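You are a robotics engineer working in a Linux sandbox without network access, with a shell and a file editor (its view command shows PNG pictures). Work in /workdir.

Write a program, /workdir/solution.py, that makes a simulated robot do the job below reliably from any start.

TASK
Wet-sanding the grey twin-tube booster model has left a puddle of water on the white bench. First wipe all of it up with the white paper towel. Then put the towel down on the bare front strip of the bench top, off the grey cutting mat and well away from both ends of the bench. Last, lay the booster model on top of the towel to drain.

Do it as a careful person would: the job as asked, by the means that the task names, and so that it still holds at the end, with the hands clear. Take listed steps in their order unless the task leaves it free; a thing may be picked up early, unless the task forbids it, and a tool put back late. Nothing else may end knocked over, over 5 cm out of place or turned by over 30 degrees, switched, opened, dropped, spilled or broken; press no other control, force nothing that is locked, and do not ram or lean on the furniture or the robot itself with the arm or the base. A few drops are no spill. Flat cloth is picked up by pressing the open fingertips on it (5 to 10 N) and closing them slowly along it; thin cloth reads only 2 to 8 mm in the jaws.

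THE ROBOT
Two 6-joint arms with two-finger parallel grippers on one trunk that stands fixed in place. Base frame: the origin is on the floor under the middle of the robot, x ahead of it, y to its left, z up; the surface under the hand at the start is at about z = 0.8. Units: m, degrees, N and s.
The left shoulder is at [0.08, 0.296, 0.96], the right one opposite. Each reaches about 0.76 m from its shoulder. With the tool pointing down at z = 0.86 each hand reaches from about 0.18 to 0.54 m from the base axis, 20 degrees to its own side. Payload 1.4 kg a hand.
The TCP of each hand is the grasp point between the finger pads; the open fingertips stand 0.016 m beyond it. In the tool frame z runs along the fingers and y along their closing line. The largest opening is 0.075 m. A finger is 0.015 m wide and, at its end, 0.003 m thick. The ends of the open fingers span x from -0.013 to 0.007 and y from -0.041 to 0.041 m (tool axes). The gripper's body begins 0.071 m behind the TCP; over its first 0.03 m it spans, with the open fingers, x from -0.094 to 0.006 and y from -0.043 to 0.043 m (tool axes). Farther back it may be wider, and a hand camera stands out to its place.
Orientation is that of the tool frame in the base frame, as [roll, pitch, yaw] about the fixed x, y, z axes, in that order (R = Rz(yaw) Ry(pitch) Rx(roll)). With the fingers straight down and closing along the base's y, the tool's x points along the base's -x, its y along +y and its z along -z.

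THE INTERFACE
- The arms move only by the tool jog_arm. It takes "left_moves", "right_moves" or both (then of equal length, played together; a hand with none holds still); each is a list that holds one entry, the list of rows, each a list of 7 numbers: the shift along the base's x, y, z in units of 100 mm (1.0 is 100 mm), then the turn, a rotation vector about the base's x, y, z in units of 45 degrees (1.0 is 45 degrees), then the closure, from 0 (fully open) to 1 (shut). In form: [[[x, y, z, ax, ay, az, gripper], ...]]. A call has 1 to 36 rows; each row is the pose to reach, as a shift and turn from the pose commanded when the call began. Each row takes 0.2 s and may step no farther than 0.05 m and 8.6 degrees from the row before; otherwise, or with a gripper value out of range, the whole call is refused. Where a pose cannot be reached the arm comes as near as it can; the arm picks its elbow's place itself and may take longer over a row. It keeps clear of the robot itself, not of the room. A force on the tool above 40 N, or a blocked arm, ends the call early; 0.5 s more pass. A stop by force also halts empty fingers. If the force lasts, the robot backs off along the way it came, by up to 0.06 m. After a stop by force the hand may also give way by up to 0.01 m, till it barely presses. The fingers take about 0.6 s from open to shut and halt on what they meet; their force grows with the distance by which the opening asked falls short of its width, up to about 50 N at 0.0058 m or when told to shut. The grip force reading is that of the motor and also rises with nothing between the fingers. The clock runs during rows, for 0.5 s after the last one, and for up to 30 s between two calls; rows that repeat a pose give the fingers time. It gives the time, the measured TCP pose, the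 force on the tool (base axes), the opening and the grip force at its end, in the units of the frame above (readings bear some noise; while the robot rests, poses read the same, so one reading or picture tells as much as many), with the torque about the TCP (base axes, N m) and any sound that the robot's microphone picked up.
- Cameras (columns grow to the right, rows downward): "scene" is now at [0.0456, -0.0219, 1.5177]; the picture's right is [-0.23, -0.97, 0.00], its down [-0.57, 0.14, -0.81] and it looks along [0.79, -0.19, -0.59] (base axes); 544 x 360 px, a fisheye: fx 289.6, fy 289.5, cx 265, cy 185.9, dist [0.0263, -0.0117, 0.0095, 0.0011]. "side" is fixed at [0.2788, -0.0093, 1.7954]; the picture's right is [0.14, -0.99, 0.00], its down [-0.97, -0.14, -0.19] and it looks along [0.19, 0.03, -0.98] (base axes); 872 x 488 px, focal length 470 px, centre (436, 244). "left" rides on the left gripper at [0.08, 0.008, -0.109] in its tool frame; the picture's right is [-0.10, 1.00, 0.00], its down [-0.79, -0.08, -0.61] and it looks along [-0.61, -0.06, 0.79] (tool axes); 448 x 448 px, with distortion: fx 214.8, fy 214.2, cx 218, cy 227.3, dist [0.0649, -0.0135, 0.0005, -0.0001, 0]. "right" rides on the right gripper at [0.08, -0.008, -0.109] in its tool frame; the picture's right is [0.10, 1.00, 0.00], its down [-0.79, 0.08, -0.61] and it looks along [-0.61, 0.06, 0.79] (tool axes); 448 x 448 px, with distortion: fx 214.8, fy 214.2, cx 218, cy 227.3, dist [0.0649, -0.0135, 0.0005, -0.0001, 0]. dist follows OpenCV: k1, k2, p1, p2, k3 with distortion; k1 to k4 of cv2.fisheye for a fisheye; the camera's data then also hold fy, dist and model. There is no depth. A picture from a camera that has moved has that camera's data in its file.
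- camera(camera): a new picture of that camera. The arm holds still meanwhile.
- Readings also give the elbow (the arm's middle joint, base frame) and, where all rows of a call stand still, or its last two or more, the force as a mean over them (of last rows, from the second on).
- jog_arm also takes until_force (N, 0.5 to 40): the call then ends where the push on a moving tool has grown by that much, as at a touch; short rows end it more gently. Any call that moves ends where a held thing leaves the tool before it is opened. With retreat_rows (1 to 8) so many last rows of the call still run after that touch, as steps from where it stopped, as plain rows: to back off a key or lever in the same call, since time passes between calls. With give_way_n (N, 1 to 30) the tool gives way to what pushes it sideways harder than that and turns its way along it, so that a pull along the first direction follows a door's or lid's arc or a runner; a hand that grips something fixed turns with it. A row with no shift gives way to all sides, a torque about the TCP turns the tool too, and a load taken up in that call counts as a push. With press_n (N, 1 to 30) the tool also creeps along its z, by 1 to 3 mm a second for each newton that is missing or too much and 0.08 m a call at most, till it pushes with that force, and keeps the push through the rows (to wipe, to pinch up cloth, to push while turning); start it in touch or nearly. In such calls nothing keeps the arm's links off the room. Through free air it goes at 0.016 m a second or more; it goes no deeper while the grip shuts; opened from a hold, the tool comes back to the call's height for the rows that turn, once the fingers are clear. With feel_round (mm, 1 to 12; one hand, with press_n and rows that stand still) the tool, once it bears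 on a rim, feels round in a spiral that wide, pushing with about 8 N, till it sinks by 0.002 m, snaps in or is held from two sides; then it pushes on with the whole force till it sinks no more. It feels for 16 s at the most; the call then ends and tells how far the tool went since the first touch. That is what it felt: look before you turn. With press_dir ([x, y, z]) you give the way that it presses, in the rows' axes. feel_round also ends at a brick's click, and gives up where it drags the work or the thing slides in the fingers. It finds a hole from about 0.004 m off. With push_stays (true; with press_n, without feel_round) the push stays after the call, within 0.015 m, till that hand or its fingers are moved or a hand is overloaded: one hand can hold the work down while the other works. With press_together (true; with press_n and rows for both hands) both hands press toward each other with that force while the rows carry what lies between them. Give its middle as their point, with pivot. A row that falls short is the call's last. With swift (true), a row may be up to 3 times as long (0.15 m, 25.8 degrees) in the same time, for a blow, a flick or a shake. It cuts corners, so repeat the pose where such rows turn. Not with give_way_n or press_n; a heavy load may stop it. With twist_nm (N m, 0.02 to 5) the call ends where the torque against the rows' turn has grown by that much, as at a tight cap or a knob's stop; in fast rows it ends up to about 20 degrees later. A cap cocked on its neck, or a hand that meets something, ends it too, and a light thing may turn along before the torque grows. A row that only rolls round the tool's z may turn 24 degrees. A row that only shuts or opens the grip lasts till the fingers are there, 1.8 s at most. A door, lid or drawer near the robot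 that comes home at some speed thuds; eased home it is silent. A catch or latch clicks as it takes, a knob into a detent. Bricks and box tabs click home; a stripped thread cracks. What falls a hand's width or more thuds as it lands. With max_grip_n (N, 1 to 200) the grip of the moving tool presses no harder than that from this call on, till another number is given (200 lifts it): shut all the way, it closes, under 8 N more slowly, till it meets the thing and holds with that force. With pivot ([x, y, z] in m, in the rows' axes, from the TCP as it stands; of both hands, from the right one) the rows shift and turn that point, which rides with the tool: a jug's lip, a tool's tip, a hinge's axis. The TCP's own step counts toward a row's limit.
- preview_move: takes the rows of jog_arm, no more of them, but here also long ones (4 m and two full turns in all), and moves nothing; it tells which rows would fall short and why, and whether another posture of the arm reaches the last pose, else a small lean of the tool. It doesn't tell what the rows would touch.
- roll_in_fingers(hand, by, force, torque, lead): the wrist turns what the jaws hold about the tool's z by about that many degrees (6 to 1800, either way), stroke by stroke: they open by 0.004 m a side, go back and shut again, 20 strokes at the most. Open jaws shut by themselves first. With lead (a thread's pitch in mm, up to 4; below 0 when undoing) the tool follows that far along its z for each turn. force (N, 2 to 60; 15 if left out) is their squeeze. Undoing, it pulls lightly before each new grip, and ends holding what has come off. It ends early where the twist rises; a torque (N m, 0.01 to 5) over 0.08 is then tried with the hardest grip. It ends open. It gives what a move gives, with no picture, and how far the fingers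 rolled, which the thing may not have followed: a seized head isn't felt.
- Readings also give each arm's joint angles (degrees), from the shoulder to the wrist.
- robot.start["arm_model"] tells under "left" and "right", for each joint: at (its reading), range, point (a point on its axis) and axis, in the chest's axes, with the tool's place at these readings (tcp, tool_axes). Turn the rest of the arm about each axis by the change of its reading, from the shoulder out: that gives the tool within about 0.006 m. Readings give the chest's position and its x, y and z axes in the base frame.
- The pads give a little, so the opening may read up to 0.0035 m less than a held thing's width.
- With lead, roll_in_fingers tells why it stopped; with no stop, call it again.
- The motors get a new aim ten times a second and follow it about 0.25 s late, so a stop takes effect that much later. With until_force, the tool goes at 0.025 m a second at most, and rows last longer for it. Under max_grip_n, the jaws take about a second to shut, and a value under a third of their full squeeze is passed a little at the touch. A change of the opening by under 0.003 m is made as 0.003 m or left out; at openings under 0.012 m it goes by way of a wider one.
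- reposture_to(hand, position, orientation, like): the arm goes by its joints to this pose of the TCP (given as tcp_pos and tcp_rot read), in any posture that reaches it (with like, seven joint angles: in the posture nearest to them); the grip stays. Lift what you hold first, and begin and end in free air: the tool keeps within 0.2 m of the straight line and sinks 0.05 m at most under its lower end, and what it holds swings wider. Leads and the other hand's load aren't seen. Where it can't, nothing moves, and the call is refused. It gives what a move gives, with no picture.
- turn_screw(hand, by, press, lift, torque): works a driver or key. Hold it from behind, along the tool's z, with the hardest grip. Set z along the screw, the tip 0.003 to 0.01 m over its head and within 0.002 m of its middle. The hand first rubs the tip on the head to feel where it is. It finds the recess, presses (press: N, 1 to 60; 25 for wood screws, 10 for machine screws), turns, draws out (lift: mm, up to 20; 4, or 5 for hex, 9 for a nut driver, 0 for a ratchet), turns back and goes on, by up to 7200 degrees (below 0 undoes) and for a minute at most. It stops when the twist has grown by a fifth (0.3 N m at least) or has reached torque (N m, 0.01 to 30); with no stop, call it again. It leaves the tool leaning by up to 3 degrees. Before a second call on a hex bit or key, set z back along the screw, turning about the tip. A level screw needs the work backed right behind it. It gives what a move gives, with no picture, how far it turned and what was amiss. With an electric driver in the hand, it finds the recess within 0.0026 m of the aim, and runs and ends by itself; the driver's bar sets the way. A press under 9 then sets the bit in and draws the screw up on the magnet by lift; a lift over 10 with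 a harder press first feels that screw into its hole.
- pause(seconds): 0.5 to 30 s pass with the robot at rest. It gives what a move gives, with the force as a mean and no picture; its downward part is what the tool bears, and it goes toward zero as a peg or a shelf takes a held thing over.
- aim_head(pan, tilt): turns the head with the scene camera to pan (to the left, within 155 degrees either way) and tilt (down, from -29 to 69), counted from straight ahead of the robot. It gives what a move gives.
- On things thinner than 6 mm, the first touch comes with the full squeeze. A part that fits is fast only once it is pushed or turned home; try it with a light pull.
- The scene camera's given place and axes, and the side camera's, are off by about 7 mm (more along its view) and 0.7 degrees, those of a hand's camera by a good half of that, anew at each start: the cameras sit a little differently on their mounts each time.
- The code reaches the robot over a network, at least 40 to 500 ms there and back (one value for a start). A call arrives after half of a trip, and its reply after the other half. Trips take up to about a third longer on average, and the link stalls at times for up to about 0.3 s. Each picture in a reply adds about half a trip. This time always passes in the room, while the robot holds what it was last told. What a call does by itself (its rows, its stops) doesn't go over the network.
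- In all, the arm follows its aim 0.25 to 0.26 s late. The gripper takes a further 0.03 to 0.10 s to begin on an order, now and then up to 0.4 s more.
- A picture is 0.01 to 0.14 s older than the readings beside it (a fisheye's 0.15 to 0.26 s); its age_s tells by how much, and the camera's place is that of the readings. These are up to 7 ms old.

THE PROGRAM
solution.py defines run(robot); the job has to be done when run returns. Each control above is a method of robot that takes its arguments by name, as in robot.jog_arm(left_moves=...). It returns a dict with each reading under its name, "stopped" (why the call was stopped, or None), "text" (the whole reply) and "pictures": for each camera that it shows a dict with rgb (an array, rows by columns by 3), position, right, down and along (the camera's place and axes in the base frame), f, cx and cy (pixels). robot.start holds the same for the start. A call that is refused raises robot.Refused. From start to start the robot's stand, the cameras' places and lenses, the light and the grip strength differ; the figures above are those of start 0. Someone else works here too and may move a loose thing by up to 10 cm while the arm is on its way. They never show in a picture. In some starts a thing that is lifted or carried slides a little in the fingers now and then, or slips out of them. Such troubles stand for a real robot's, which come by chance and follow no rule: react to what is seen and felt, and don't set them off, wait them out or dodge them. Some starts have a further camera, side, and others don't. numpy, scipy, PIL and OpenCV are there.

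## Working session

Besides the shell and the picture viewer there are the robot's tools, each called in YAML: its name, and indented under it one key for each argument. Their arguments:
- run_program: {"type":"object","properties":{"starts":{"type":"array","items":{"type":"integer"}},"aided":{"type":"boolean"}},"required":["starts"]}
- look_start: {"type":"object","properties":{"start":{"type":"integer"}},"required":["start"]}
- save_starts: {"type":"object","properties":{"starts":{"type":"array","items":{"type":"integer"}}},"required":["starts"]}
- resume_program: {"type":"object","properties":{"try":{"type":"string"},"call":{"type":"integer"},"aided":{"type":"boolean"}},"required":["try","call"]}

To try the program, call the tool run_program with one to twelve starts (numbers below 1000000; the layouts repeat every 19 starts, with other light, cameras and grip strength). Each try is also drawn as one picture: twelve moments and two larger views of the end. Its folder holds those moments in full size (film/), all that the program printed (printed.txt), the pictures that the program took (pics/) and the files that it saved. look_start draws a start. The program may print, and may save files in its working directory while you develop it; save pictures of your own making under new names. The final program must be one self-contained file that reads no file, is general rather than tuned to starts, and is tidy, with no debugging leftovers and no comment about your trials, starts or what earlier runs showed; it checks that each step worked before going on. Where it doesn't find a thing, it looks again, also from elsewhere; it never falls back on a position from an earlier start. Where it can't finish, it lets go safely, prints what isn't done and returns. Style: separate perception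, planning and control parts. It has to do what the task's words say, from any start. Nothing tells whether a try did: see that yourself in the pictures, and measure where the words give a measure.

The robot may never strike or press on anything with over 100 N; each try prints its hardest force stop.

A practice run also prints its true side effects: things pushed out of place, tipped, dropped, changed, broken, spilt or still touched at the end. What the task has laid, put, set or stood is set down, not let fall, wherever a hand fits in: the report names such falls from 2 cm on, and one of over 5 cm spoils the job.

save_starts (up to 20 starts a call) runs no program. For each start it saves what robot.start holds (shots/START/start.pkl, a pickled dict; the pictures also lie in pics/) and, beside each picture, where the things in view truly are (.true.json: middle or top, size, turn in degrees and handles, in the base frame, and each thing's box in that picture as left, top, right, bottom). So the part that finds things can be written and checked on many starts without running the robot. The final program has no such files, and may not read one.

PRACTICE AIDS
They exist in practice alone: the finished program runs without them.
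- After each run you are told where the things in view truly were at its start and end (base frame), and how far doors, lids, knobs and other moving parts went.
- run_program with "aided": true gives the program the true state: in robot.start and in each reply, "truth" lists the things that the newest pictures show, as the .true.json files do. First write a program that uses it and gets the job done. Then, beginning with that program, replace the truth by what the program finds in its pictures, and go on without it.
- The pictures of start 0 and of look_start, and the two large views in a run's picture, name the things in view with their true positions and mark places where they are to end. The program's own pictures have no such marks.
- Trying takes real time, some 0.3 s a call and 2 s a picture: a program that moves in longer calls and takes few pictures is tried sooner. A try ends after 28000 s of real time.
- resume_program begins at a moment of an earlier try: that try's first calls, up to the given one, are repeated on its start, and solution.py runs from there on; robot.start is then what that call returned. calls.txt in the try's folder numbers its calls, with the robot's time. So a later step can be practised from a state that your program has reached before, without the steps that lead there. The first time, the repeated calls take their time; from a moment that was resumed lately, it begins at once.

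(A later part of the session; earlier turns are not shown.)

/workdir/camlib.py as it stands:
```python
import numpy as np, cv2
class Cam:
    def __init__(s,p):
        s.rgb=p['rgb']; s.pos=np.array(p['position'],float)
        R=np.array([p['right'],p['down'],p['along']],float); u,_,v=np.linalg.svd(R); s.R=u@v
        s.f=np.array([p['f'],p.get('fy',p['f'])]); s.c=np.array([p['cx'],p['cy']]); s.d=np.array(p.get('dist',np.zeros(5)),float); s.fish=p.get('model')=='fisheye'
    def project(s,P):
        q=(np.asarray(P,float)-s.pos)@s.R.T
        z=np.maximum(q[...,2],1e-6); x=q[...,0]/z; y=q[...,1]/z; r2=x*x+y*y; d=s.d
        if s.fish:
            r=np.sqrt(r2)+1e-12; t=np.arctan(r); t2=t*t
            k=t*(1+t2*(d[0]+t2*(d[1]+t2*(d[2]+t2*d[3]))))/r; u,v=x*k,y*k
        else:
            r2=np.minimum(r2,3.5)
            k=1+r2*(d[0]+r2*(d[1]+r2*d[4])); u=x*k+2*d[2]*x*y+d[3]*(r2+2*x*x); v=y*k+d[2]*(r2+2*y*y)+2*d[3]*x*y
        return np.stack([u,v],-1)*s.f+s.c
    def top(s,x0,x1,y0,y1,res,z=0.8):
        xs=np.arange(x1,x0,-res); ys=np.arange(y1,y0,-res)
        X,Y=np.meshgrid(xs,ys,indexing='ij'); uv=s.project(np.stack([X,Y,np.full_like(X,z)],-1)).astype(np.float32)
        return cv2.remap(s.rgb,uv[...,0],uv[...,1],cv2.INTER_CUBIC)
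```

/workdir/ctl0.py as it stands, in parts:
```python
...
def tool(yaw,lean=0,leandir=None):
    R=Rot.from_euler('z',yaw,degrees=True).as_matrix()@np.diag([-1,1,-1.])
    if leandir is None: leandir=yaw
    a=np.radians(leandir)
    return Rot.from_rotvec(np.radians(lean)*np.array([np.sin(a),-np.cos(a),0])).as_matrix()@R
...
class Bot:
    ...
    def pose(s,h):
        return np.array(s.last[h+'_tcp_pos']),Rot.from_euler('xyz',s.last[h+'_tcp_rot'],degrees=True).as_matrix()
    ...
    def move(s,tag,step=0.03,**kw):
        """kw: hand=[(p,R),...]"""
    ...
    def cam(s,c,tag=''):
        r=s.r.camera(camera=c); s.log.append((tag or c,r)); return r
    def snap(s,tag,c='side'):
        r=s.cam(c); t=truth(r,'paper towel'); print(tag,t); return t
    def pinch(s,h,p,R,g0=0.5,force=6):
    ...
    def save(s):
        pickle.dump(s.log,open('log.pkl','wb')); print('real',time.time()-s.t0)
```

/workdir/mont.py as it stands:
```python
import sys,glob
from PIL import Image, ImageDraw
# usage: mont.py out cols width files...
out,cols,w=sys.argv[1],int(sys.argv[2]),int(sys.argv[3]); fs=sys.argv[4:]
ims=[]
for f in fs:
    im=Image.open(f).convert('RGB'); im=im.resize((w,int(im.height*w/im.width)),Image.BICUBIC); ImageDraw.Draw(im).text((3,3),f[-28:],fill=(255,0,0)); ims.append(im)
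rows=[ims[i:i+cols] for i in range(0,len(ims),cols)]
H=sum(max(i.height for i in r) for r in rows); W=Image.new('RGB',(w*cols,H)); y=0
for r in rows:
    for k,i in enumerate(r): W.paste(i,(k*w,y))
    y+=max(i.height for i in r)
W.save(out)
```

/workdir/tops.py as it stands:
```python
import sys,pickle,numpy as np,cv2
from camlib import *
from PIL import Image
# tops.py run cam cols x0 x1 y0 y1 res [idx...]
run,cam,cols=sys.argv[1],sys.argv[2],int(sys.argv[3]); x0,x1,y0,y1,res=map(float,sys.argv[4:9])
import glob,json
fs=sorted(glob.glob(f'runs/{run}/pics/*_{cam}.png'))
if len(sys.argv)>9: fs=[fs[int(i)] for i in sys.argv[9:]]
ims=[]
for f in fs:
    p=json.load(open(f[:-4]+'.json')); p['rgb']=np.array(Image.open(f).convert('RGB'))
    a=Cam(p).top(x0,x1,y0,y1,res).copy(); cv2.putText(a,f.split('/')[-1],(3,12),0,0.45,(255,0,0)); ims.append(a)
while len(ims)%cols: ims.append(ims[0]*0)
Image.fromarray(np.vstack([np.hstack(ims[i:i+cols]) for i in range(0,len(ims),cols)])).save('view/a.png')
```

resume_program:
  try: "007_start9"
  call: 11
  aided: true

```text
start 9: the program ran to its end; ended at 121 s after 56 calls; force stops 0; side effects: paper towel is still touched; paper towel was laid on the spill, not wiped over it; picture: runs/008_start9/film.png
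truly, at the start (base frame, m): paper towel middle [0.61, -0.06, 0.802], its own corners [[0.475, -0.146, 0.803], [0.754, -0.129, 0.803], [0.745, 0.026, 0.802], [0.466, 0.009, 0.803]], 100% lying open; bench front top [0.345, 0.05, 0.8], turned -90.0 degrees; twin booster model middle [0.603, 0.146, 0.818], turned -126.0 degrees; unpainted model wing middle [0.55, 0.475, 0.802], turned -95.0 degrees; black clamp handle middle [0.625, 0.405, 0.807], turned to -0.0 degrees (shut 0.0, open 40.0); spring clamp middle [0.637, 0.417, 0.807], turned -52.0 degrees; flat sandpaper middle [0.656, 0.401, 0.8], its own corners [[0.629, 0.416, 0.8], [0.651, 0.371, 0.8], [0.682, 0.386, 0.8], [0.66, 0.431, 0.8]], 100% lying open; stirring stick middle [0.515, 0.57, 0.801], turned -87.0 degrees; display base middle [0.58, -0.225, 0.81], turned -90.0 degrees; curled sandpaper middle [0.66, 0.123, 0.804], its own corners [[0.66, 0.152, 0.802], [0.634, 0.112, 0.802], [0.661, 0.094, 0.802], [0.687, 0.135, 0.802]], 100% lying open; cutting mat middle [0.672, 0.101, 0.801], turned -90.0 degrees
truly, at the end (base frame, m): paper towel middle [0.359, -0.223, 0.806], its own corners [[0.335, -0.378, 0.804], [0.49, -0.146, 0.801], [0.402, -0.091, 0.812], [0.253, -0.297, 0.822]], 83% lying open; bench front top [0.345, 0.05, 0.8], turned -90.0 degrees; twin booster model middle [0.603, 0.146, 0.818], turned -126.0 degrees; display base middle [0.58, -0.225, 0.81], turned -90.0 degrees; wide brush middle [0.593, -0.317, 0.804], turned 1.0 degrees; round brush middle [0.601, -0.344, 0.804], turned 4.0 degrees; fine brush middle [0.61, -0.377, 0.804], turned 7.0 degrees; cutting mat middle [0.672, 0.101, 0.801], turned -90.0 degrees; curled sandpaper middle [0.66, 0.123, 0.804], its own corners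 [[0.66, 0.152, 0.802], [0.634, 0.112, 0.802], [0.661, 0.094, 0.802], [0.687, 0.135, 0.802]], 100% lying open; booth fan switch middle [0.604, -0.436, 0.831], turned to -13.0 degrees (shut -13.0, open 13.0); booth light switch middle [0.604, -0.464, 0.831], turned to -13.0 degrees (shut -13.0, open 13.0); water cup middle [0.767, 0.09, 0.821], turned -90.0 degrees; vice jaw middle [0.282, -0.74, 0.85], slid to 0.0 (shut 0.0, open 0.08)
truly, parts that move: black clamp handle turns from 0 (shut) to 40 (open) degrees: -0 at the start, -0 to -0 on the way, -0 at the end; booth fan switch turns from -13 (shut) to 13 (open) degrees: -13 at the start, -13 to -13 on the way, -13 at the end; booth light switch turns from -13 (shut) to 13 (open) degrees: -13 at the start, -13 to -13 on the way, -13 at the end; vice jaw slides from 0 (shut) to 80 (open) mm: 0 at the start, 0 to 0 on the way, 0 at the end
0.35 6 10 0 B [ 0.376 -0.062  0.805] yaw -118 p [-0.0081  0.0177  0.0235] [-0.0078  0.0167  0.0178] [-0.0092  0.017   0.0168] op 0.0018 16.6 dt 8.1 [0.14, 0.17, -0.02]
0.35 8 20 0 B [ 0.388 -0.078  0.813] yaw -121 p [-0.0173  0.0282  0.0239] [-0.0164  0.0271  0.0182] [-0.0126  0.0222  0.017 ] op 0.0018 23.0 dt 6.8 [0.24, 0.18, -0.03]
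0.5 6 10 0 B [ 0.398 -0.086  0.812] yaw -124 p [-0.0203  0.034   0.0293] [-0.0207  0.0338  0.0182] [-0.0243  0.0355  0.0177] op 0.0018 55.9 dt 2.5 [0.13, 0.13, -0.08]
0.35 6 10 30 B [ 0.387 -0.081  0.813] yaw -92 p [-0.0136  0.0305  0.0329] [-0.0139  0.0306  0.0188] [-0.0176  0.0311  0.0175] op 0.0021 9.6 dt 11.2 [0.06, 0.08, -0.06]
0.2 6 15 0 B [ 0.39  -0.083  0.812] yaw -123 p [-0.0212  0.0293  0.0346] [-0.0208  0.0282  0.0197] [-0.0208  0.0254  0.0176] op 0.0018 56.6 dt 3.7 [0.2, 0.23, 0.0]
0.5 8 20 0 B [ 0.395 -0.087  0.812] yaw -124 p [-0.0176  0.0256  0.0337] [-0.0166  0.0251  0.0191] [-0.0126  0.0193  0.0179] op 0.0018 41.2 dt 2.9 [0.13, 0.14, -0.03]
real 372.9562659263611
```

```bash
cd /workdir; cat > crops.py <<'E'
import sys
from PIL import Image
cols,x0,y0,x1,y1,w=map(int,sys.argv[1:7]); fs=sys.argv[7:]; h=w*(y1-y0)//(x1-x0)
W=Image.new('RGB',(cols*w,h*((len(fs)+cols-1)//cols)))
for i,f in enumerate(fs): W.paste(Image.open(f).crop((x0,y0,x1,y1)).resize((w,h),Image.BICUBIC),(w*(i%cols),h*(i//cols)))
W.save('view/a.png')
E
python3 crops.py 6 130 100 310 280 260 $(ls runs/008_start9/pics/*left.png | tail -12)
```

```text
(no output)
```

View /workdir/view/a.png

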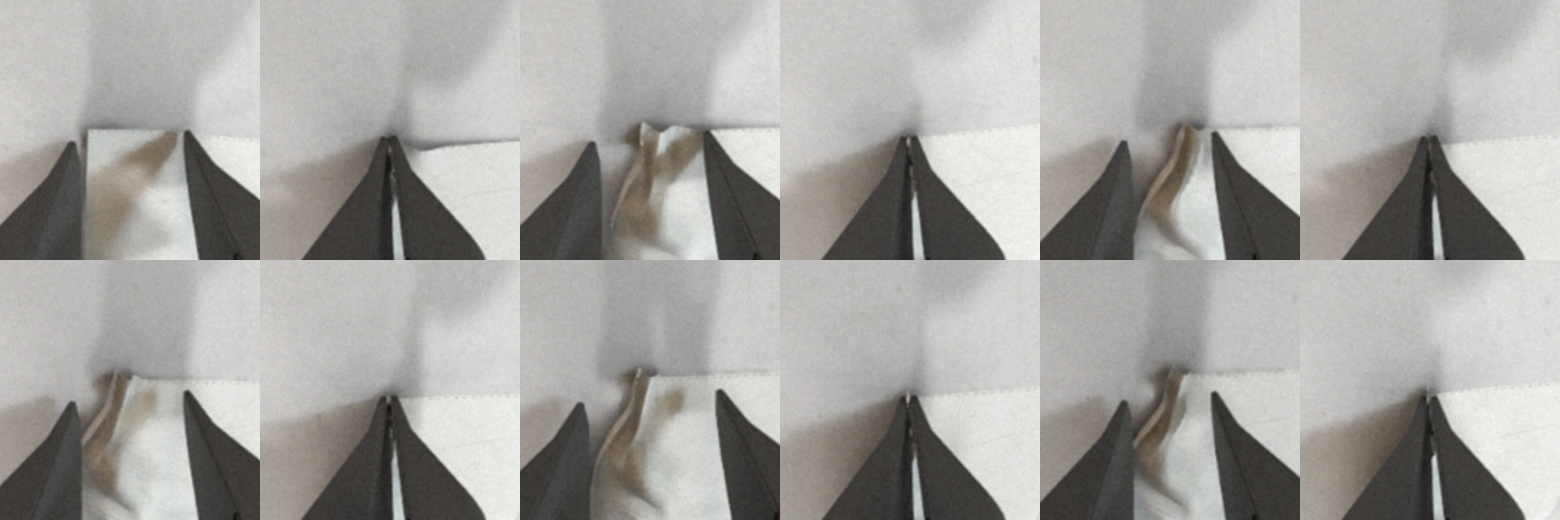

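```bash
cd /workdir; cat ctl0.py > solution.py; cat >> solution.py <<'E'
def unit(v): return v/np.linalg.norm(v)
def run(robot):
    b=Bot(robot); y0=0.05
    b.move('pull',0.015,right=[([0.40,y0-0.17,0.83],tool(25,15)),([0.26,y0-0.27,0.83],tool(50,10))])
    D,C,B,A=np.array(b.snap('pulled','scene')['own_corners'])
    v=unit((C-B)*[1,1,0]); yaw=np.degrees(np.arctan2(v[1],v[0]))
    p=B+0.022*unit(A-B)+0.018*v
    b.pinch('left',p,tool(yaw,20),g0=0.4)
    d=np.linalg.norm((b.pose('left')[0]-b.pose('right')[0])[:2]); print('span',d)
    d-=0.008
    def both(*w): return dict(left=[([x,y+d/2,z],tool(0,12)) for x,y,z in w],right=[([x,y-d/2,z],tool(70,25)) for x,y,z in w])
    ym=(b.pose('left')[0][1]+b.pose('right')[0][1])/2
    b.move('up',0.015,**both((0.30,ym,0.975))); b.snap('up')
    y=y0+0.14
    b.move('over',0.02,**both((0.24,y-0.03,0.975))); b.snap('over');b.cam('scene')
    b.move('lay',0.008,**both((0.24,y-0.03,0.945),(0.35,y-0.03,0.83))); b.snap('laid')
    b.move('wipe',0.004,**both((0.48,y-0.03,0.83))); b.snap('wiped')
    b.move('rise',0.008,**both((0.47,y-0.03,0.90),(0.44,y-0.03,0.975))); b.snap('risen');b.cam('scene')
    b.save()
E
```

```text
(no output)
```

resume_program:
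  try: "007_start9"
  call: 10
  aided: true

```text
start 9: the program ran to its end; ended at 58 s after 22 calls; force stops 0; side effects: paper towel is still touched; picture: runs/009_start9/film.png
truly, at the start (base frame, m): paper towel middle [0.61, -0.06, 0.802], its own corners [[0.475, -0.146, 0.803], [0.754, -0.129, 0.803], [0.745, 0.026, 0.802], [0.466, 0.009, 0.803]], 100% lying open; bench front top [0.345, 0.05, 0.8], turned -90.0 degrees; twin booster model middle [0.603, 0.146, 0.818], turned -126.0 degrees; unpainted model wing middle [0.55, 0.475, 0.802], turned -95.0 degrees; black clamp handle middle [0.625, 0.405, 0.807], turned to -0.0 degrees (shut 0.0, open 40.0); spring clamp middle [0.637, 0.417, 0.807], turned -52.0 degrees; flat sandpaper middle [0.656, 0.401, 0.8], its own corners [[0.629, 0.416, 0.8], [0.651, 0.371, 0.8], [0.682, 0.386, 0.8], [0.66, 0.431, 0.8]], 100% lying open; stirring stick middle [0.515, 0.57, 0.801], turned -87.0 degrees; display base middle [0.58, -0.225, 0.81], turned -90.0 degrees; curled sandpaper middle [0.66, 0.123, 0.804], its own corners [[0.66, 0.152, 0.802], [0.634, 0.112, 0.802], [0.661, 0.094, 0.802], [0.687, 0.135, 0.802]], 100% lying open; cutting mat middle [0.672, 0.101, 0.801], turned -90.0 degrees
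truly, at the end (base frame, m): paper towel middle [0.445, 0.156, 0.922], its own corners [[0.428, 0.016, 0.867], [0.455, 0.284, 0.847], [0.411, 0.262, 0.966], [0.426, 0.048, 0.954]], 15% lying open; bench front top [0.345, 0.05, 0.8], turned -90.0 degrees; twin booster model middle [0.603, 0.146, 0.818], turned -126.0 degrees; curled sandpaper middle [0.66, 0.123, 0.804], its own corners [[0.66, 0.152, 0.802], [0.634, 0.112, 0.802], [0.661, 0.094, 0.802], [0.687, 0.135, 0.802]], 100% lying open; black clamp handle middle [0.625, 0.405, 0.807], turned to -0.0 degrees (shut 0.0, open 40.0); cutting mat middle [0.672, 0.101, 0.801], turned -90.0 degrees; unpainted model wing middle [0.55, 0.475, 0.802], turned -95.0 degrees; spring clamp middle [0.637, 0.417, 0.807], turned -52.0 degrees; flat sandpaper middle [0.656, 0.401, 0.8], its own corners [[0.629, 0.416, 0.8], [0.651, 0.371, 0.8], [0.682, 0.386, 0.8], [0.66, 0.431, 0.8]], 100% lying open; display base middle [0.58, -0.225, 0.81], turned -90.0 degrees; primer jar lid middle [0.778, 0.286, 0.853], turned -73.0 degrees; water cup middle [0.767, 0.09, 0.821], turned -90.0 degrees; stirring stick middle [0.515, 0.57, 0.801], turned -87.0 degrees; primer jar middle [0.778, 0.286, 0.83], turned -73.0 degrees; bottle cap middle [0.741, 0.402, 0.805], turned -90.0 degrees; primed model wing middle [0.665, 0.54, 0.802], turned -82.0 degrees
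truly, parts that move: black clamp handle turns from 0 (shut) to 40 (open) degrees: -0 at the start, -0 to -0 on the way, -0 at the end; booth fan switch turns from -13 (shut) to 13 (open) degrees: -13 at the start, -13 to -13 on the way, -13 at the end; booth light switch turns from -13 (shut) to 13 (open) degrees: -13 at the start, -13 to -13 on the way, -13 at the end
0.4234, -0.066, 0.8382] err [-1. -2.  8.] [-1. -0. -0.] F [2.5, -1.8, 2.2] op 0.0451 0.1 []
press l t 29.5 p [0.4285, -0.0718, 0.8191] err [  4.  -8. -11.] [-2. -1. -0.] F [1.3, -1.6, 5.7] op 0.0451 0.0 []
pinch l t 32.1 p [0.4309, -0.0789, 0.8184] err [  6. -15. -12.] [-3. -2. -1.] F [2.5, -2.8, 7.6] op 0.0014 31.3 []
lift l t 33.5 p [0.4172, -0.0656, 0.8343] err [ -8.  -2. -51.] [ 0.  1. -1.] F [-0.3, 0.3, -4.2] op 0.0014 31.5 []
span 0.21327395527818205
up l t 36.6 p [0.305, -0.0386, 0.9804] err [5. 1. 5.] [ 0.  1. -1.] F [-2.6, 4.9, -4.6] op 0.0014 30.7 []
up r t 36.6 p [0.3026, -0.2467, 0.9812] err [ 3. -2.  6.] [ 0.  0. -1.] F [-2.6, 1.2, -3.4] op 0.0018 50.3 []
up {'centre': [0.31, -0.143, 0.922], 'top_z': 0.975, 'own_corners': [[0.316, -0.285, 0.867], [0.297, -0.015, 0.849], [0.273, -0.044, 0.968], [0.284, -0.246, 0.955]], 'lies_open': 0.25}
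over l t 40.5 p [0.2473, 0.2613, 0.9865] err [ 7. -1. 12.] [-0. -1. -0.] F [1.7, -2.4, 1.9] op 0.0014 30.8 []
over r t 40.5 p [0.2444, 0.0564, 0.9838] err [ 4. -1.  9.] [ 2. -0. -0.] F [-2.3, -4.7, -3.6] op 0.0018 50.5 []
over {'centre': [0.254, 0.159, 0.929], 'top_z': 0.982, 'own_corners': [[0.265, 0.02, 0.862], [0.256, 0.296, 0.861], [0.215, 0.259, 0.975], [0.232, 0.048, 0.953]], 'lies_open': 0.16}
lay l t 46.0 p [0.3514, 0.2622, 0.8411] err [ 1. -0. 11.] [-0.  0. -0.] F [-4.4, -0.7, 0.0] op 0.0014 30.7 []
lay r t 46.0 p [0.3512, 0.0559, 0.8406] err [ 1. -1. 11.] [ 1. -0. -1.] F [-4.5, -3.3, 1.4] op 0.0018 50.8 []
laid {'centre': [0.337, 0.158, 0.811], 'top_z': 0.837, 'own_corners': [[0.287, 0.016, 0.802], [0.278, 0.295, 0.803], [0.319, 0.258, 0.831], [0.337, 0.047, 0.812]], 'lies_open': 0.57}
wipe l t 53.3 p [0.4831, 0.2618, 0.8435] err [ 3. -1. 14.] [-0. -0. -0.] F [-8.0, 0.4, -0.4] op 0.0014 30.7 []
wipe r t 53.3 p [0.4817, 0.0585, 0.8426] err [ 2.  1. 13.] [ 1. -1. -0.] F [-9.8, -6.5, -1.7] op 0.0018 50.9 []
wiped {'centre': [0.444, 0.156, 0.812], 'top_z': 0.839, 'own_corners': [[0.398, 0.012, 0.801], [0.373, 0.288, 0.802], [0.45, 0.26, 0.832], [0.465, 0.052, 0.817]], 'lies_open': 0.67}
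rise l t 57.9 p [0.4439, 0.2638, 0.9778] err [4. 1. 3.] [-0.  1. -0.] F [2.0, -0.5, -2.0] op 0.0014 31.3 []
rise r t 57.9 p [0.444, 0.0569, 0.9838] err [ 4. -0.  9.] [ 2. -0.  0.] F [-4.9, -4.3, -2.3] op 0.0018 50.5 []
risen {'centre': [0.444, 0.156, 0.921], 'top_z': 0.972, 'own_corners': [[0.423, 0.017, 0.863], [0.458, 0.286, 0.848], [0.411, 0.262, 0.966], [0.425, 0.047, 0.951]], 'lies_open': 0.15}
real 253.8952293395996
```

```bash
cd /workdir; python3 tops.py 009_start9 side 3 0.15 0.6 -0.2 0.45 0.0012 -5 -4 -3 -2 -1; cp view/a.png view/b.png; python3 mont.py view/c.png 3 540 $(ls runs/009_start9/pics/*scene.png | tail -3); python3 mont.py view/a.png 1 1620 view/b.png view/c.png
```

```text
(no output)
```

View /workdir/view/a.png

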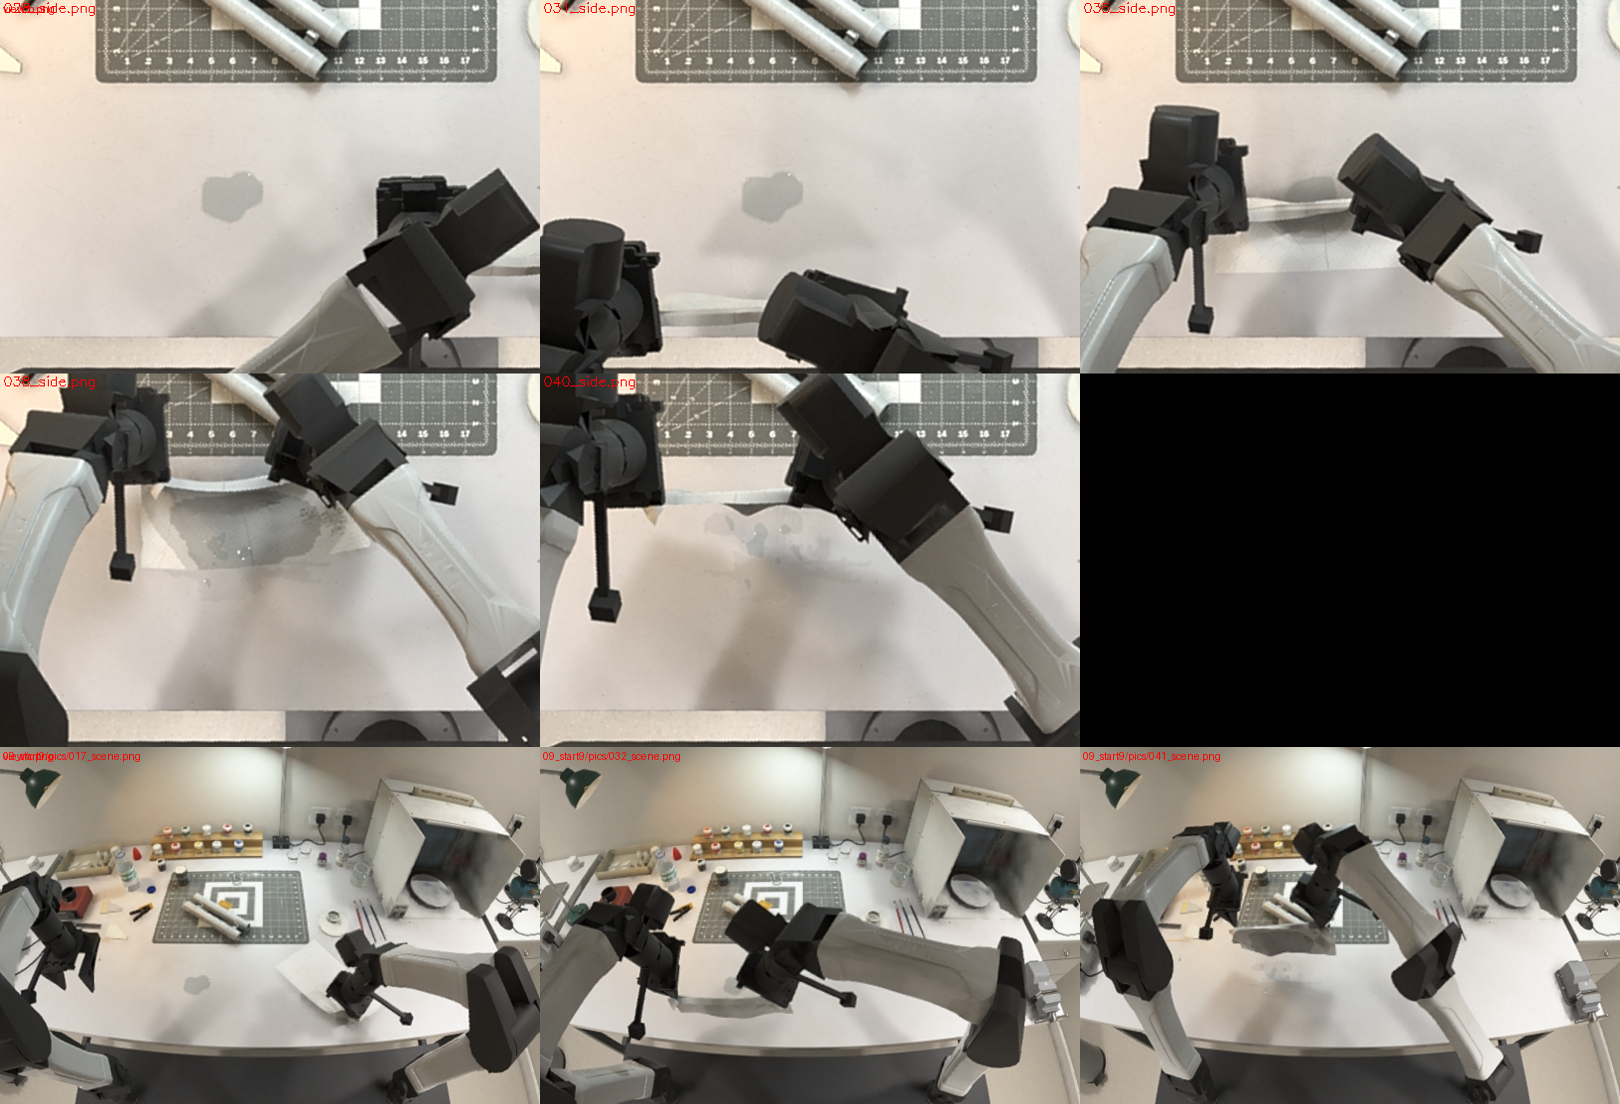

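```bash
cd /workdir && ls -la && cat ctl0.py && echo ------- && sed -n '/^def run/,$p' solution.py
```

```text
total 76
drwxr-xr-x  7 agent agent 4096 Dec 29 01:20 .
drwxr-xr-x 22 root  root  4096 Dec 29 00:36 ..
-rw-r--r--  1 agent agent 1155 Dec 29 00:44 camlib.py
-rw-r--r--  1 agent agent  312 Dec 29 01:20 crops.py
-rw-r--r--  1 agent agent 3609 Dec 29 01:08 ctl0.py
-rw-r--r--  1 agent agent  611 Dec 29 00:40 dump.py
-rw-r--r--  1 agent agent 2177 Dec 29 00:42 kin.py
-rw-r--r--  1 agent agent  592 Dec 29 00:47 mont.py
drwxr-xr-x  2 agent agent 4096 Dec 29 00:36 pics
-rw-r--r--  1 agent agent 1346 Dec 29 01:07 plate.py
-rw-r--r--  1 agent agent 2458 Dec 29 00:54 probe_lib.py
drwxr-xr-x 10 agent agent 4096 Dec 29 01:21 runs
drwxr-xr-x 21 agent agent 4096 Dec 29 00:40 shots
-rw-r--r--  1 agent agent 4700 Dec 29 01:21 solution.py
drwxr-xr-x  3 agent agent 4096 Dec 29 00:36 start0
-rw-r--r--  1 agent agent  545 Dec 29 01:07 t.py
-rw-r--r--  1 agent agent  717 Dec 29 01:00 tops.py
drwxr-xr-x  2 agent agent 4096 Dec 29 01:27 view
import numpy as np, pickle, time
from scipy.spatial.transform import Rotation as Rot
np.set_printoptions(precision=4,suppress=True,linewidth=160)
def tool(yaw,lean=0,leandir=None):
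    R=Rot.from_euler('z',yaw,degrees=True).as_matrix()@np.diag([-1,1,-1.])
    if leandir is None: leandir=yaw
    a=np.radians(leandir)
    return Rot.from_rotvec(np.radians(lean)*np.array([np.sin(a),-np.cos(a),0])).as_matrix()@R
def truth(r,n):
    for t in r.get('truth',[]):
        if t['name']==n: return {k:v for k,v in t.items() if k not in('box','corners','name')}
class Bot:
    def __init__(s,robot):
        s.r=robot; s.last=robot.pause(seconds=0.5); s.log=[]; s.t0=time.time()
        s.grip={h:(1. if s.last[h+'_opening']<0.01 else 1-s.last[h+'_opening']/.075) for h in('left','right')}
        s.grip={h:float(np.clip(g,0,1)) for h,g in s.grip.items()}
        s.cmd={h:s.pose(h) for h in s.grip}
    def pose(s,h):
        return np.array(s.last[h+'_tcp_pos']),Rot.from_euler('xyz',s.last[h+'_tcp_rot'],degrees=True).as_matrix()
    def show(s,h,tag=''):
        l=s.last; p,R=s.pose(h)
        extra=[x for x in l['text'].split('\n') if ':' not in x[:24]]
        print(tag,h[0],'t',l['clock'],'p',l[h+'_tcp_pos'],'err',((p-s.cmd[h][0])*1000).round(),Rot.from_matrix(R@s.cmd[h][1].T).as_rotvec(degrees=True).round(),'F',l[h+'_ft_force'],'op',l[h+'_opening'],l[h+'_grip_force'],[e for e in extra if 'allow' not in e])
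    def play(s,paths,tag='',**k):
        n=len(next(iter(paths.values())))
        for i in range(0,n,36):
            mv={}
            for h,path in paths.items():
                p0,R0=s.cmd[h]
                mv[h+'_moves']=[[[float(x) for x in np.r_[(p-p0)*10,Rot.from_matrix(R@R0.T).as_rotvec(degrees=True)/45,g]] for p,R,g in path[i:i+36]]]
                p,R,g=path[i:i+36][-1]; s.cmd[h]=(p,R); s.grip[h]=g
            s.last=s.r.jog_arm(**mv,**k); s.log.append((tag,s.last))
            for h in paths: s.show(h,tag)
            if s.last['stopped']: break
    def move(s,tag,step=0.03,**kw):
        """kw: hand=[(p,R),...]"""
        ways={h:kw.pop(h) for h in('left','right') if h in kw}; g=kw.pop('grip',None)
        paths={h:[] for h in ways}; cur={h:s.cmd[h] for h in ways}
        for i in range(len(next(iter(ways.values())))):
            seg={}; n=1
            for h,w in ways.items():
                p,R=w[i]; p=np.array(p,float); R=cur[h][1] if R is None else R; v=Rot.from_matrix(R@cur[h][1].T).as_rotvec(); seg[h]=(p,R,v)
                n=max(n,int(np.ceil(np.linalg.norm(p-cur[h][0])/step)),int(np.ceil(np.degrees(np.linalg.norm(v))/7)))
            for h,(p,R,v) in seg.items():
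                paths[h]+=[(cur[h][0]+(p-cur[h][0])*k/n,Rot.from_rotvec(v*k/n).as_matrix()@cur[h][1],s.grip[h] if g is None else g) for k in range(1,n+1)]
                cur[h]=(p,R)
        s.play(paths,tag,**kw)
    def cam(s,c,tag=''):
        r=s.r.camera(camera=c); s.log.append((tag or c,r)); return r
    def snap(s,tag,c='side'):
        r=s.cam(c); t=truth(r,'paper towel'); print(tag,t); return t
    def pinch(s,h,p,R,g0=0.5,force=6):
        p=np.array([p[0],p[1],0.8])
        s.move('over',**{h:[(p+[0,0,0.10],R)]},grip=g0)
        s.move('near',0.015,**{h:[(p+[0,0,0.03],R)]}); s.cam(h)
        P=dict(press_n=force,press_dir=[0,0,-1]); c=s.cmd[h]
        s.play({h:[(*c,g0)]*12},'press',**P);
        s.play({h:[(*c,g) for g in np.linspace(g0,1,6)[1:]]},'pinch',**P); s.cam(h)
        s.move('lift',0.015,**{h:[(c[0]+[0,0,0.055],R)]})
        s.cmd[h]=(s.pose(h)[0],R)
    def save(s):
        pickle.dump(s.log,open('log.pkl','wb')); print('real',time.time()-s.t0)
-------
def run(robot):
    b=Bot(robot); y0=0.05
    b.move('pull',0.015,right=[([0.40,y0-0.17,0.83],tool(25,15)),([0.26,y0-0.27,0.83],tool(50,10))])
    D,C,B,A=np.array(b.snap('pulled','scene')['own_corners'])
    v=unit((C-B)*[1,1,0]); yaw=np.degrees(np.arctan2(v[1],v[0]))
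    p=B+0.022*unit(A-B)+0.018*v
    b.pinch('left',p,tool(yaw,20),g0=0.4)
    d=np.linalg.norm((b.pose('left')[0]-b.pose('right')[0])[:2]); print('span',d)
    d-=0.008
    def both(*w): return dict(left=[([x,y+d/2,z],tool(0,12)) for x,y,z in w],right=[([x,y-d/2,z],tool(70,25)) for x,y,z in w])
    ym=(b.pose('left')[0][1]+b.pose('right')[0][1])/2
    b.move('up',0.015,**both((0.30,ym,0.975))); b.snap('up')
    y=y0+0.14
    b.move('over',0.02,**both((0.24,y-0.03,0.975))); b.snap('over');b.cam('scene')
    b.move('lay',0.008,**both((0.24,y-0.03,0.945),(0.35,y-0.03,0.83))); b.snap('laid')
    b.move('wipe',0.004,**both((0.48,y-0.03,0.83))); b.snap('wiped')
    b.move('rise',0.008,**both((0.47,y-0.03,0.90),(0.44,y-0.03,0.975))); b.snap('risen');b.cam('scene')
    b.save()
```

```bash
cd /workdir && cat kin.py camlib.py mont.py tops.py crops.py && ls runs shots && cat runs/009_start9/calls.txt | cut -c1-200
```

```text
import numpy as np, pickle
from scipy.spatial.transform import Rotation as Rot
from scipy.optimize import least_squares
class Arm:
    def __init__(s,m,chest):
        k=[i for i,a in enumerate(m['axis']) if np.linalg.norm(a)>.5]
        s.k=k
        s.at=np.array(m['at'])[k]; s.rng=np.array(m['range'])[k]
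        s.pt=np.array(m['point'])[k]+chest; s.ax=np.array(m['axis'])[k]; s.ax/=np.linalg.norm(s.ax,axis=1)[:,None]
        s.tcp=np.array(m['tcp'])+chest; s.R=np.array(m['tool_axes']).T
    def fk(s,q):
        R=np.eye(3);t=np.zeros(3)
        for p,a,d in zip(s.pt,s.ax,np.radians(q-s.at)):
            r=Rot.from_rotvec(a*d).as_matrix()
            t=t+R@(p-r@p); R=R@r
        return R@s.tcp+t,R@s.R
    def ik(s,p,R,q0=None):
        def f(q):
            a,b=s.fk(q); return np.r_[a-p,0.2*Rot.from_matrix(b@R.T).as_rotvec()]
        r=least_squares(f,s.at if q0 is None else q0,bounds=(s.rng[:,0],s.rng[:,1]),x_scale=50)
        return r.x,np.linalg.norm(r.fun)
def tool(yaw,lean=0,leandir=None):
    R=Rot.from_euler('z',yaw,degrees=True).as_matrix()@np.diag([-1,1,-1.])
    if leandir is None: leandir=yaw
    a=np.radians(leandir)
    return Rot.from_rotvec(np.radians(lean)*np.array([np.sin(a),-np.cos(a),0])).as_matrix()@R
d=pickle.load(open('shots/0/start.pkl','rb'))
L=Arm(d['arm_model']['left'],np.array(d['chest position']));Rr=Arm(d['arm_model']['right'],np.array(d['chest position']))
if __name__=='__main__':
    np.set_printoptions(precision=3,suppress=True,linewidth=150)
    print(tool(0,20))
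    for y in [0.046,0.146]:
      for yaw in [54,-126]:
        for lean in [0,10,20,30]:
            for along in [0,15,30]:
                R=tool(yaw,lean,-36)
                a=np.radians(54)
                R=Rot.from_rotvec(np.radians(along)*np.array([np.sin(a),-np.cos(a),0])).as_matrix()@R
                p=np.array([0.603,y,0.825])+0.021*np.array([-0.809,0.588,0])
                q,e=L.ik(p,R); print('L',y,yaw,lean,along,q,round(e,4))
    for y in [0.046,0.146]:
        for lean in [20,30,40,50]:
            p=np.array([0.603,y,0.825])-0.021*np.array([-0.809,0.588,0])
            q,e=Rr.ik(p,tool(54,lean)); print('R',y,lean,q,round(e,4))
import numpy as np, cv2
class Cam:
    def __init__(s,p):
        s.rgb=p['rgb']; s.pos=np.array(p['position'],float)
        R=np.array([p['right'],p['down'],p['along']],float); u,_,v=np.linalg.svd(R); s.R=u@v
        s.f=np.array([p['f'],p.get('fy',p['f'])]); s.c=np.array([p['cx'],p['cy']]); s.d=np.array(p.get('dist',np.zeros(5)),float); s.fish=p.get('model')=='fisheye'
    def project(s,P):
        q=(np.asarray(P,float)-s.pos)@s.R.T
        z=np.maximum(q[...,2],1e-6); x=q[...,0]/z; y=q[...,1]/z; r2=x*x+y*y; d=s.d
        if s.fish:
            r=np.sqrt(r2)+1e-12; t=np.arctan(r); t2=t*t
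            k=t*(1+t2*(d[0]+t2*(d[1]+t2*(d[2]+t2*d[3]))))/r; u,v=x*k,y*k
        else:
            r2=np.minimum(r2,3.5)
            k=1+r2*(d[0]+r2*(d[1]+r2*d[4])); u=x*k+2*d[2]*x*y+d[3]*(r2+2*x*x); v=y*k+d[2]*(r2+2*y*y)+2*d[3]*x*y
        return np.stack([u,v],-1)*s.f+s.c
    def top(s,x0,x1,y0,y1,res,z=0.8):
        xs=np.arange(x1,x0,-res); ys=np.arange(y1,y0,-res)
        X,Y=np.meshgrid(xs,ys,indexing='ij'); uv=s.project(np.stack([X,Y,np.full_like(X,z)],-1)).astype(np.float32)
        return cv2.remap(s.rgb,uv[...,0],uv[...,1],cv2.INTER_CUBIC)
import sys,glob
from PIL import Image, ImageDraw
# usage: mont.py out cols width files...
out,cols,w=sys.argv[1],int(sys.argv[2]),int(sys.argv[3]); fs=sys.argv[4:]
ims=[]
for f in fs:
    im=Image.open(f).convert('RGB'); im=im.resize((w,int(im.height*w/im.width)),Image.BICUBIC); ImageDraw.Draw(im).text((3,3),f[-28:],fill=(255,0,0)); ims.append(im)
rows=[ims[i:i+cols] for i in range(0,len(ims),cols)]
H=sum(max(i.height for i in r) for r in rows); W=Image.new('RGB',(w*cols,H)); y=0
for r in rows:
    for k,i in enumerate(r): W.paste(i,(k*w,y))
    y+=max(i.height for i in r)
W.save(out)
import sys,pickle,numpy as np,cv2
from camlib import *
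from PIL import Image
# tops.py run cam cols x0 x1 y0 y1 res [idx...]
run,cam,cols=sys.argv[1],sys.argv[2],int(sys.argv[3]); x0,x1,y0,y1,res=map(float,sys.argv[4:9])
import glob,json
fs=sorted(glob.glob(f'runs/{run}/pics/*_{cam}.png'))
if len(sys.argv)>9: fs=[fs[int(i)] for i in sys.argv[9:]]
ims=[]
for f in fs:
    p=json.load(open(f[:-4]+'.json')); p['rgb']=np.array(Image.open(f).convert('RGB'))
    a=Cam(p).top(x0,x1,y0,y1,res).copy(); cv2.putText(a,f.split('/')[-1],(3,12),0,0.45,(255,0,0)); ims.append(a)
while len(ims)%cols: ims.append(ims[0]*0)
Image.fromarray(np.vstack([np.hstack(ims[i:i+cols]) for i in range(0,len(ims),cols)])).save('view/a.png')
import sys
from PIL import Image
cols,x0,y0,x1,y1,w=map(int,sys.argv[1:7]); fs=sys.argv[7:]; h=w*(y1-y0)//(x1-x0)
W=Image.new('RGB',(cols*w,h*((len(fs)+cols-1)//cols)))
for i,f in enumerate(fs): W.paste(Image.open(f).crop((x0,y0,x1,y1)).resize((w,h),Image.BICUBIC),(w*(i%cols),h*(i//cols)))
W.save('view/a.png')
runs:
002_start2
003_start2
004_start2
005_start9
006_start9
007_start9
008_start9
009_start9

shots:
0
1
10
11
12
13
14
15
16
17
18
2
3
4
5
6
7
8
9
1 1.1 s pause
2 2.8 s jog_arm
3 4.2 s aim_head
4 6.5 s jog_arm
5 8.1 s jog_arm
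6 8.1 s camera
7 11.1 s jog_arm
8 13.6 s jog_arm
9 13.7 s camera
10 15.1 s jog_arm
11 16.1 s pause
12 20.9 s jog_arm
13 20.9 s camera
14 24.9 s jog_arm
15 26.5 s jog_arm
16 26.5 s camera
17 29.5 s jog_arm
18 32.1 s jog_arm
19 32.1 s camera
20 33.5 s jog_arm
21 36.6 s jog_arm
22 36.7 s camera
23 40.5 s jog_arm
24 40.5 s camera
25 40.6 s camera
26 46.0 s jog_arm
27 46.1 s camera
28 53.3 s jog_arm
29 53.3 s camera
30 57.9 s jog_arm
31 58.0 s camera
32 58.0 s camera
```

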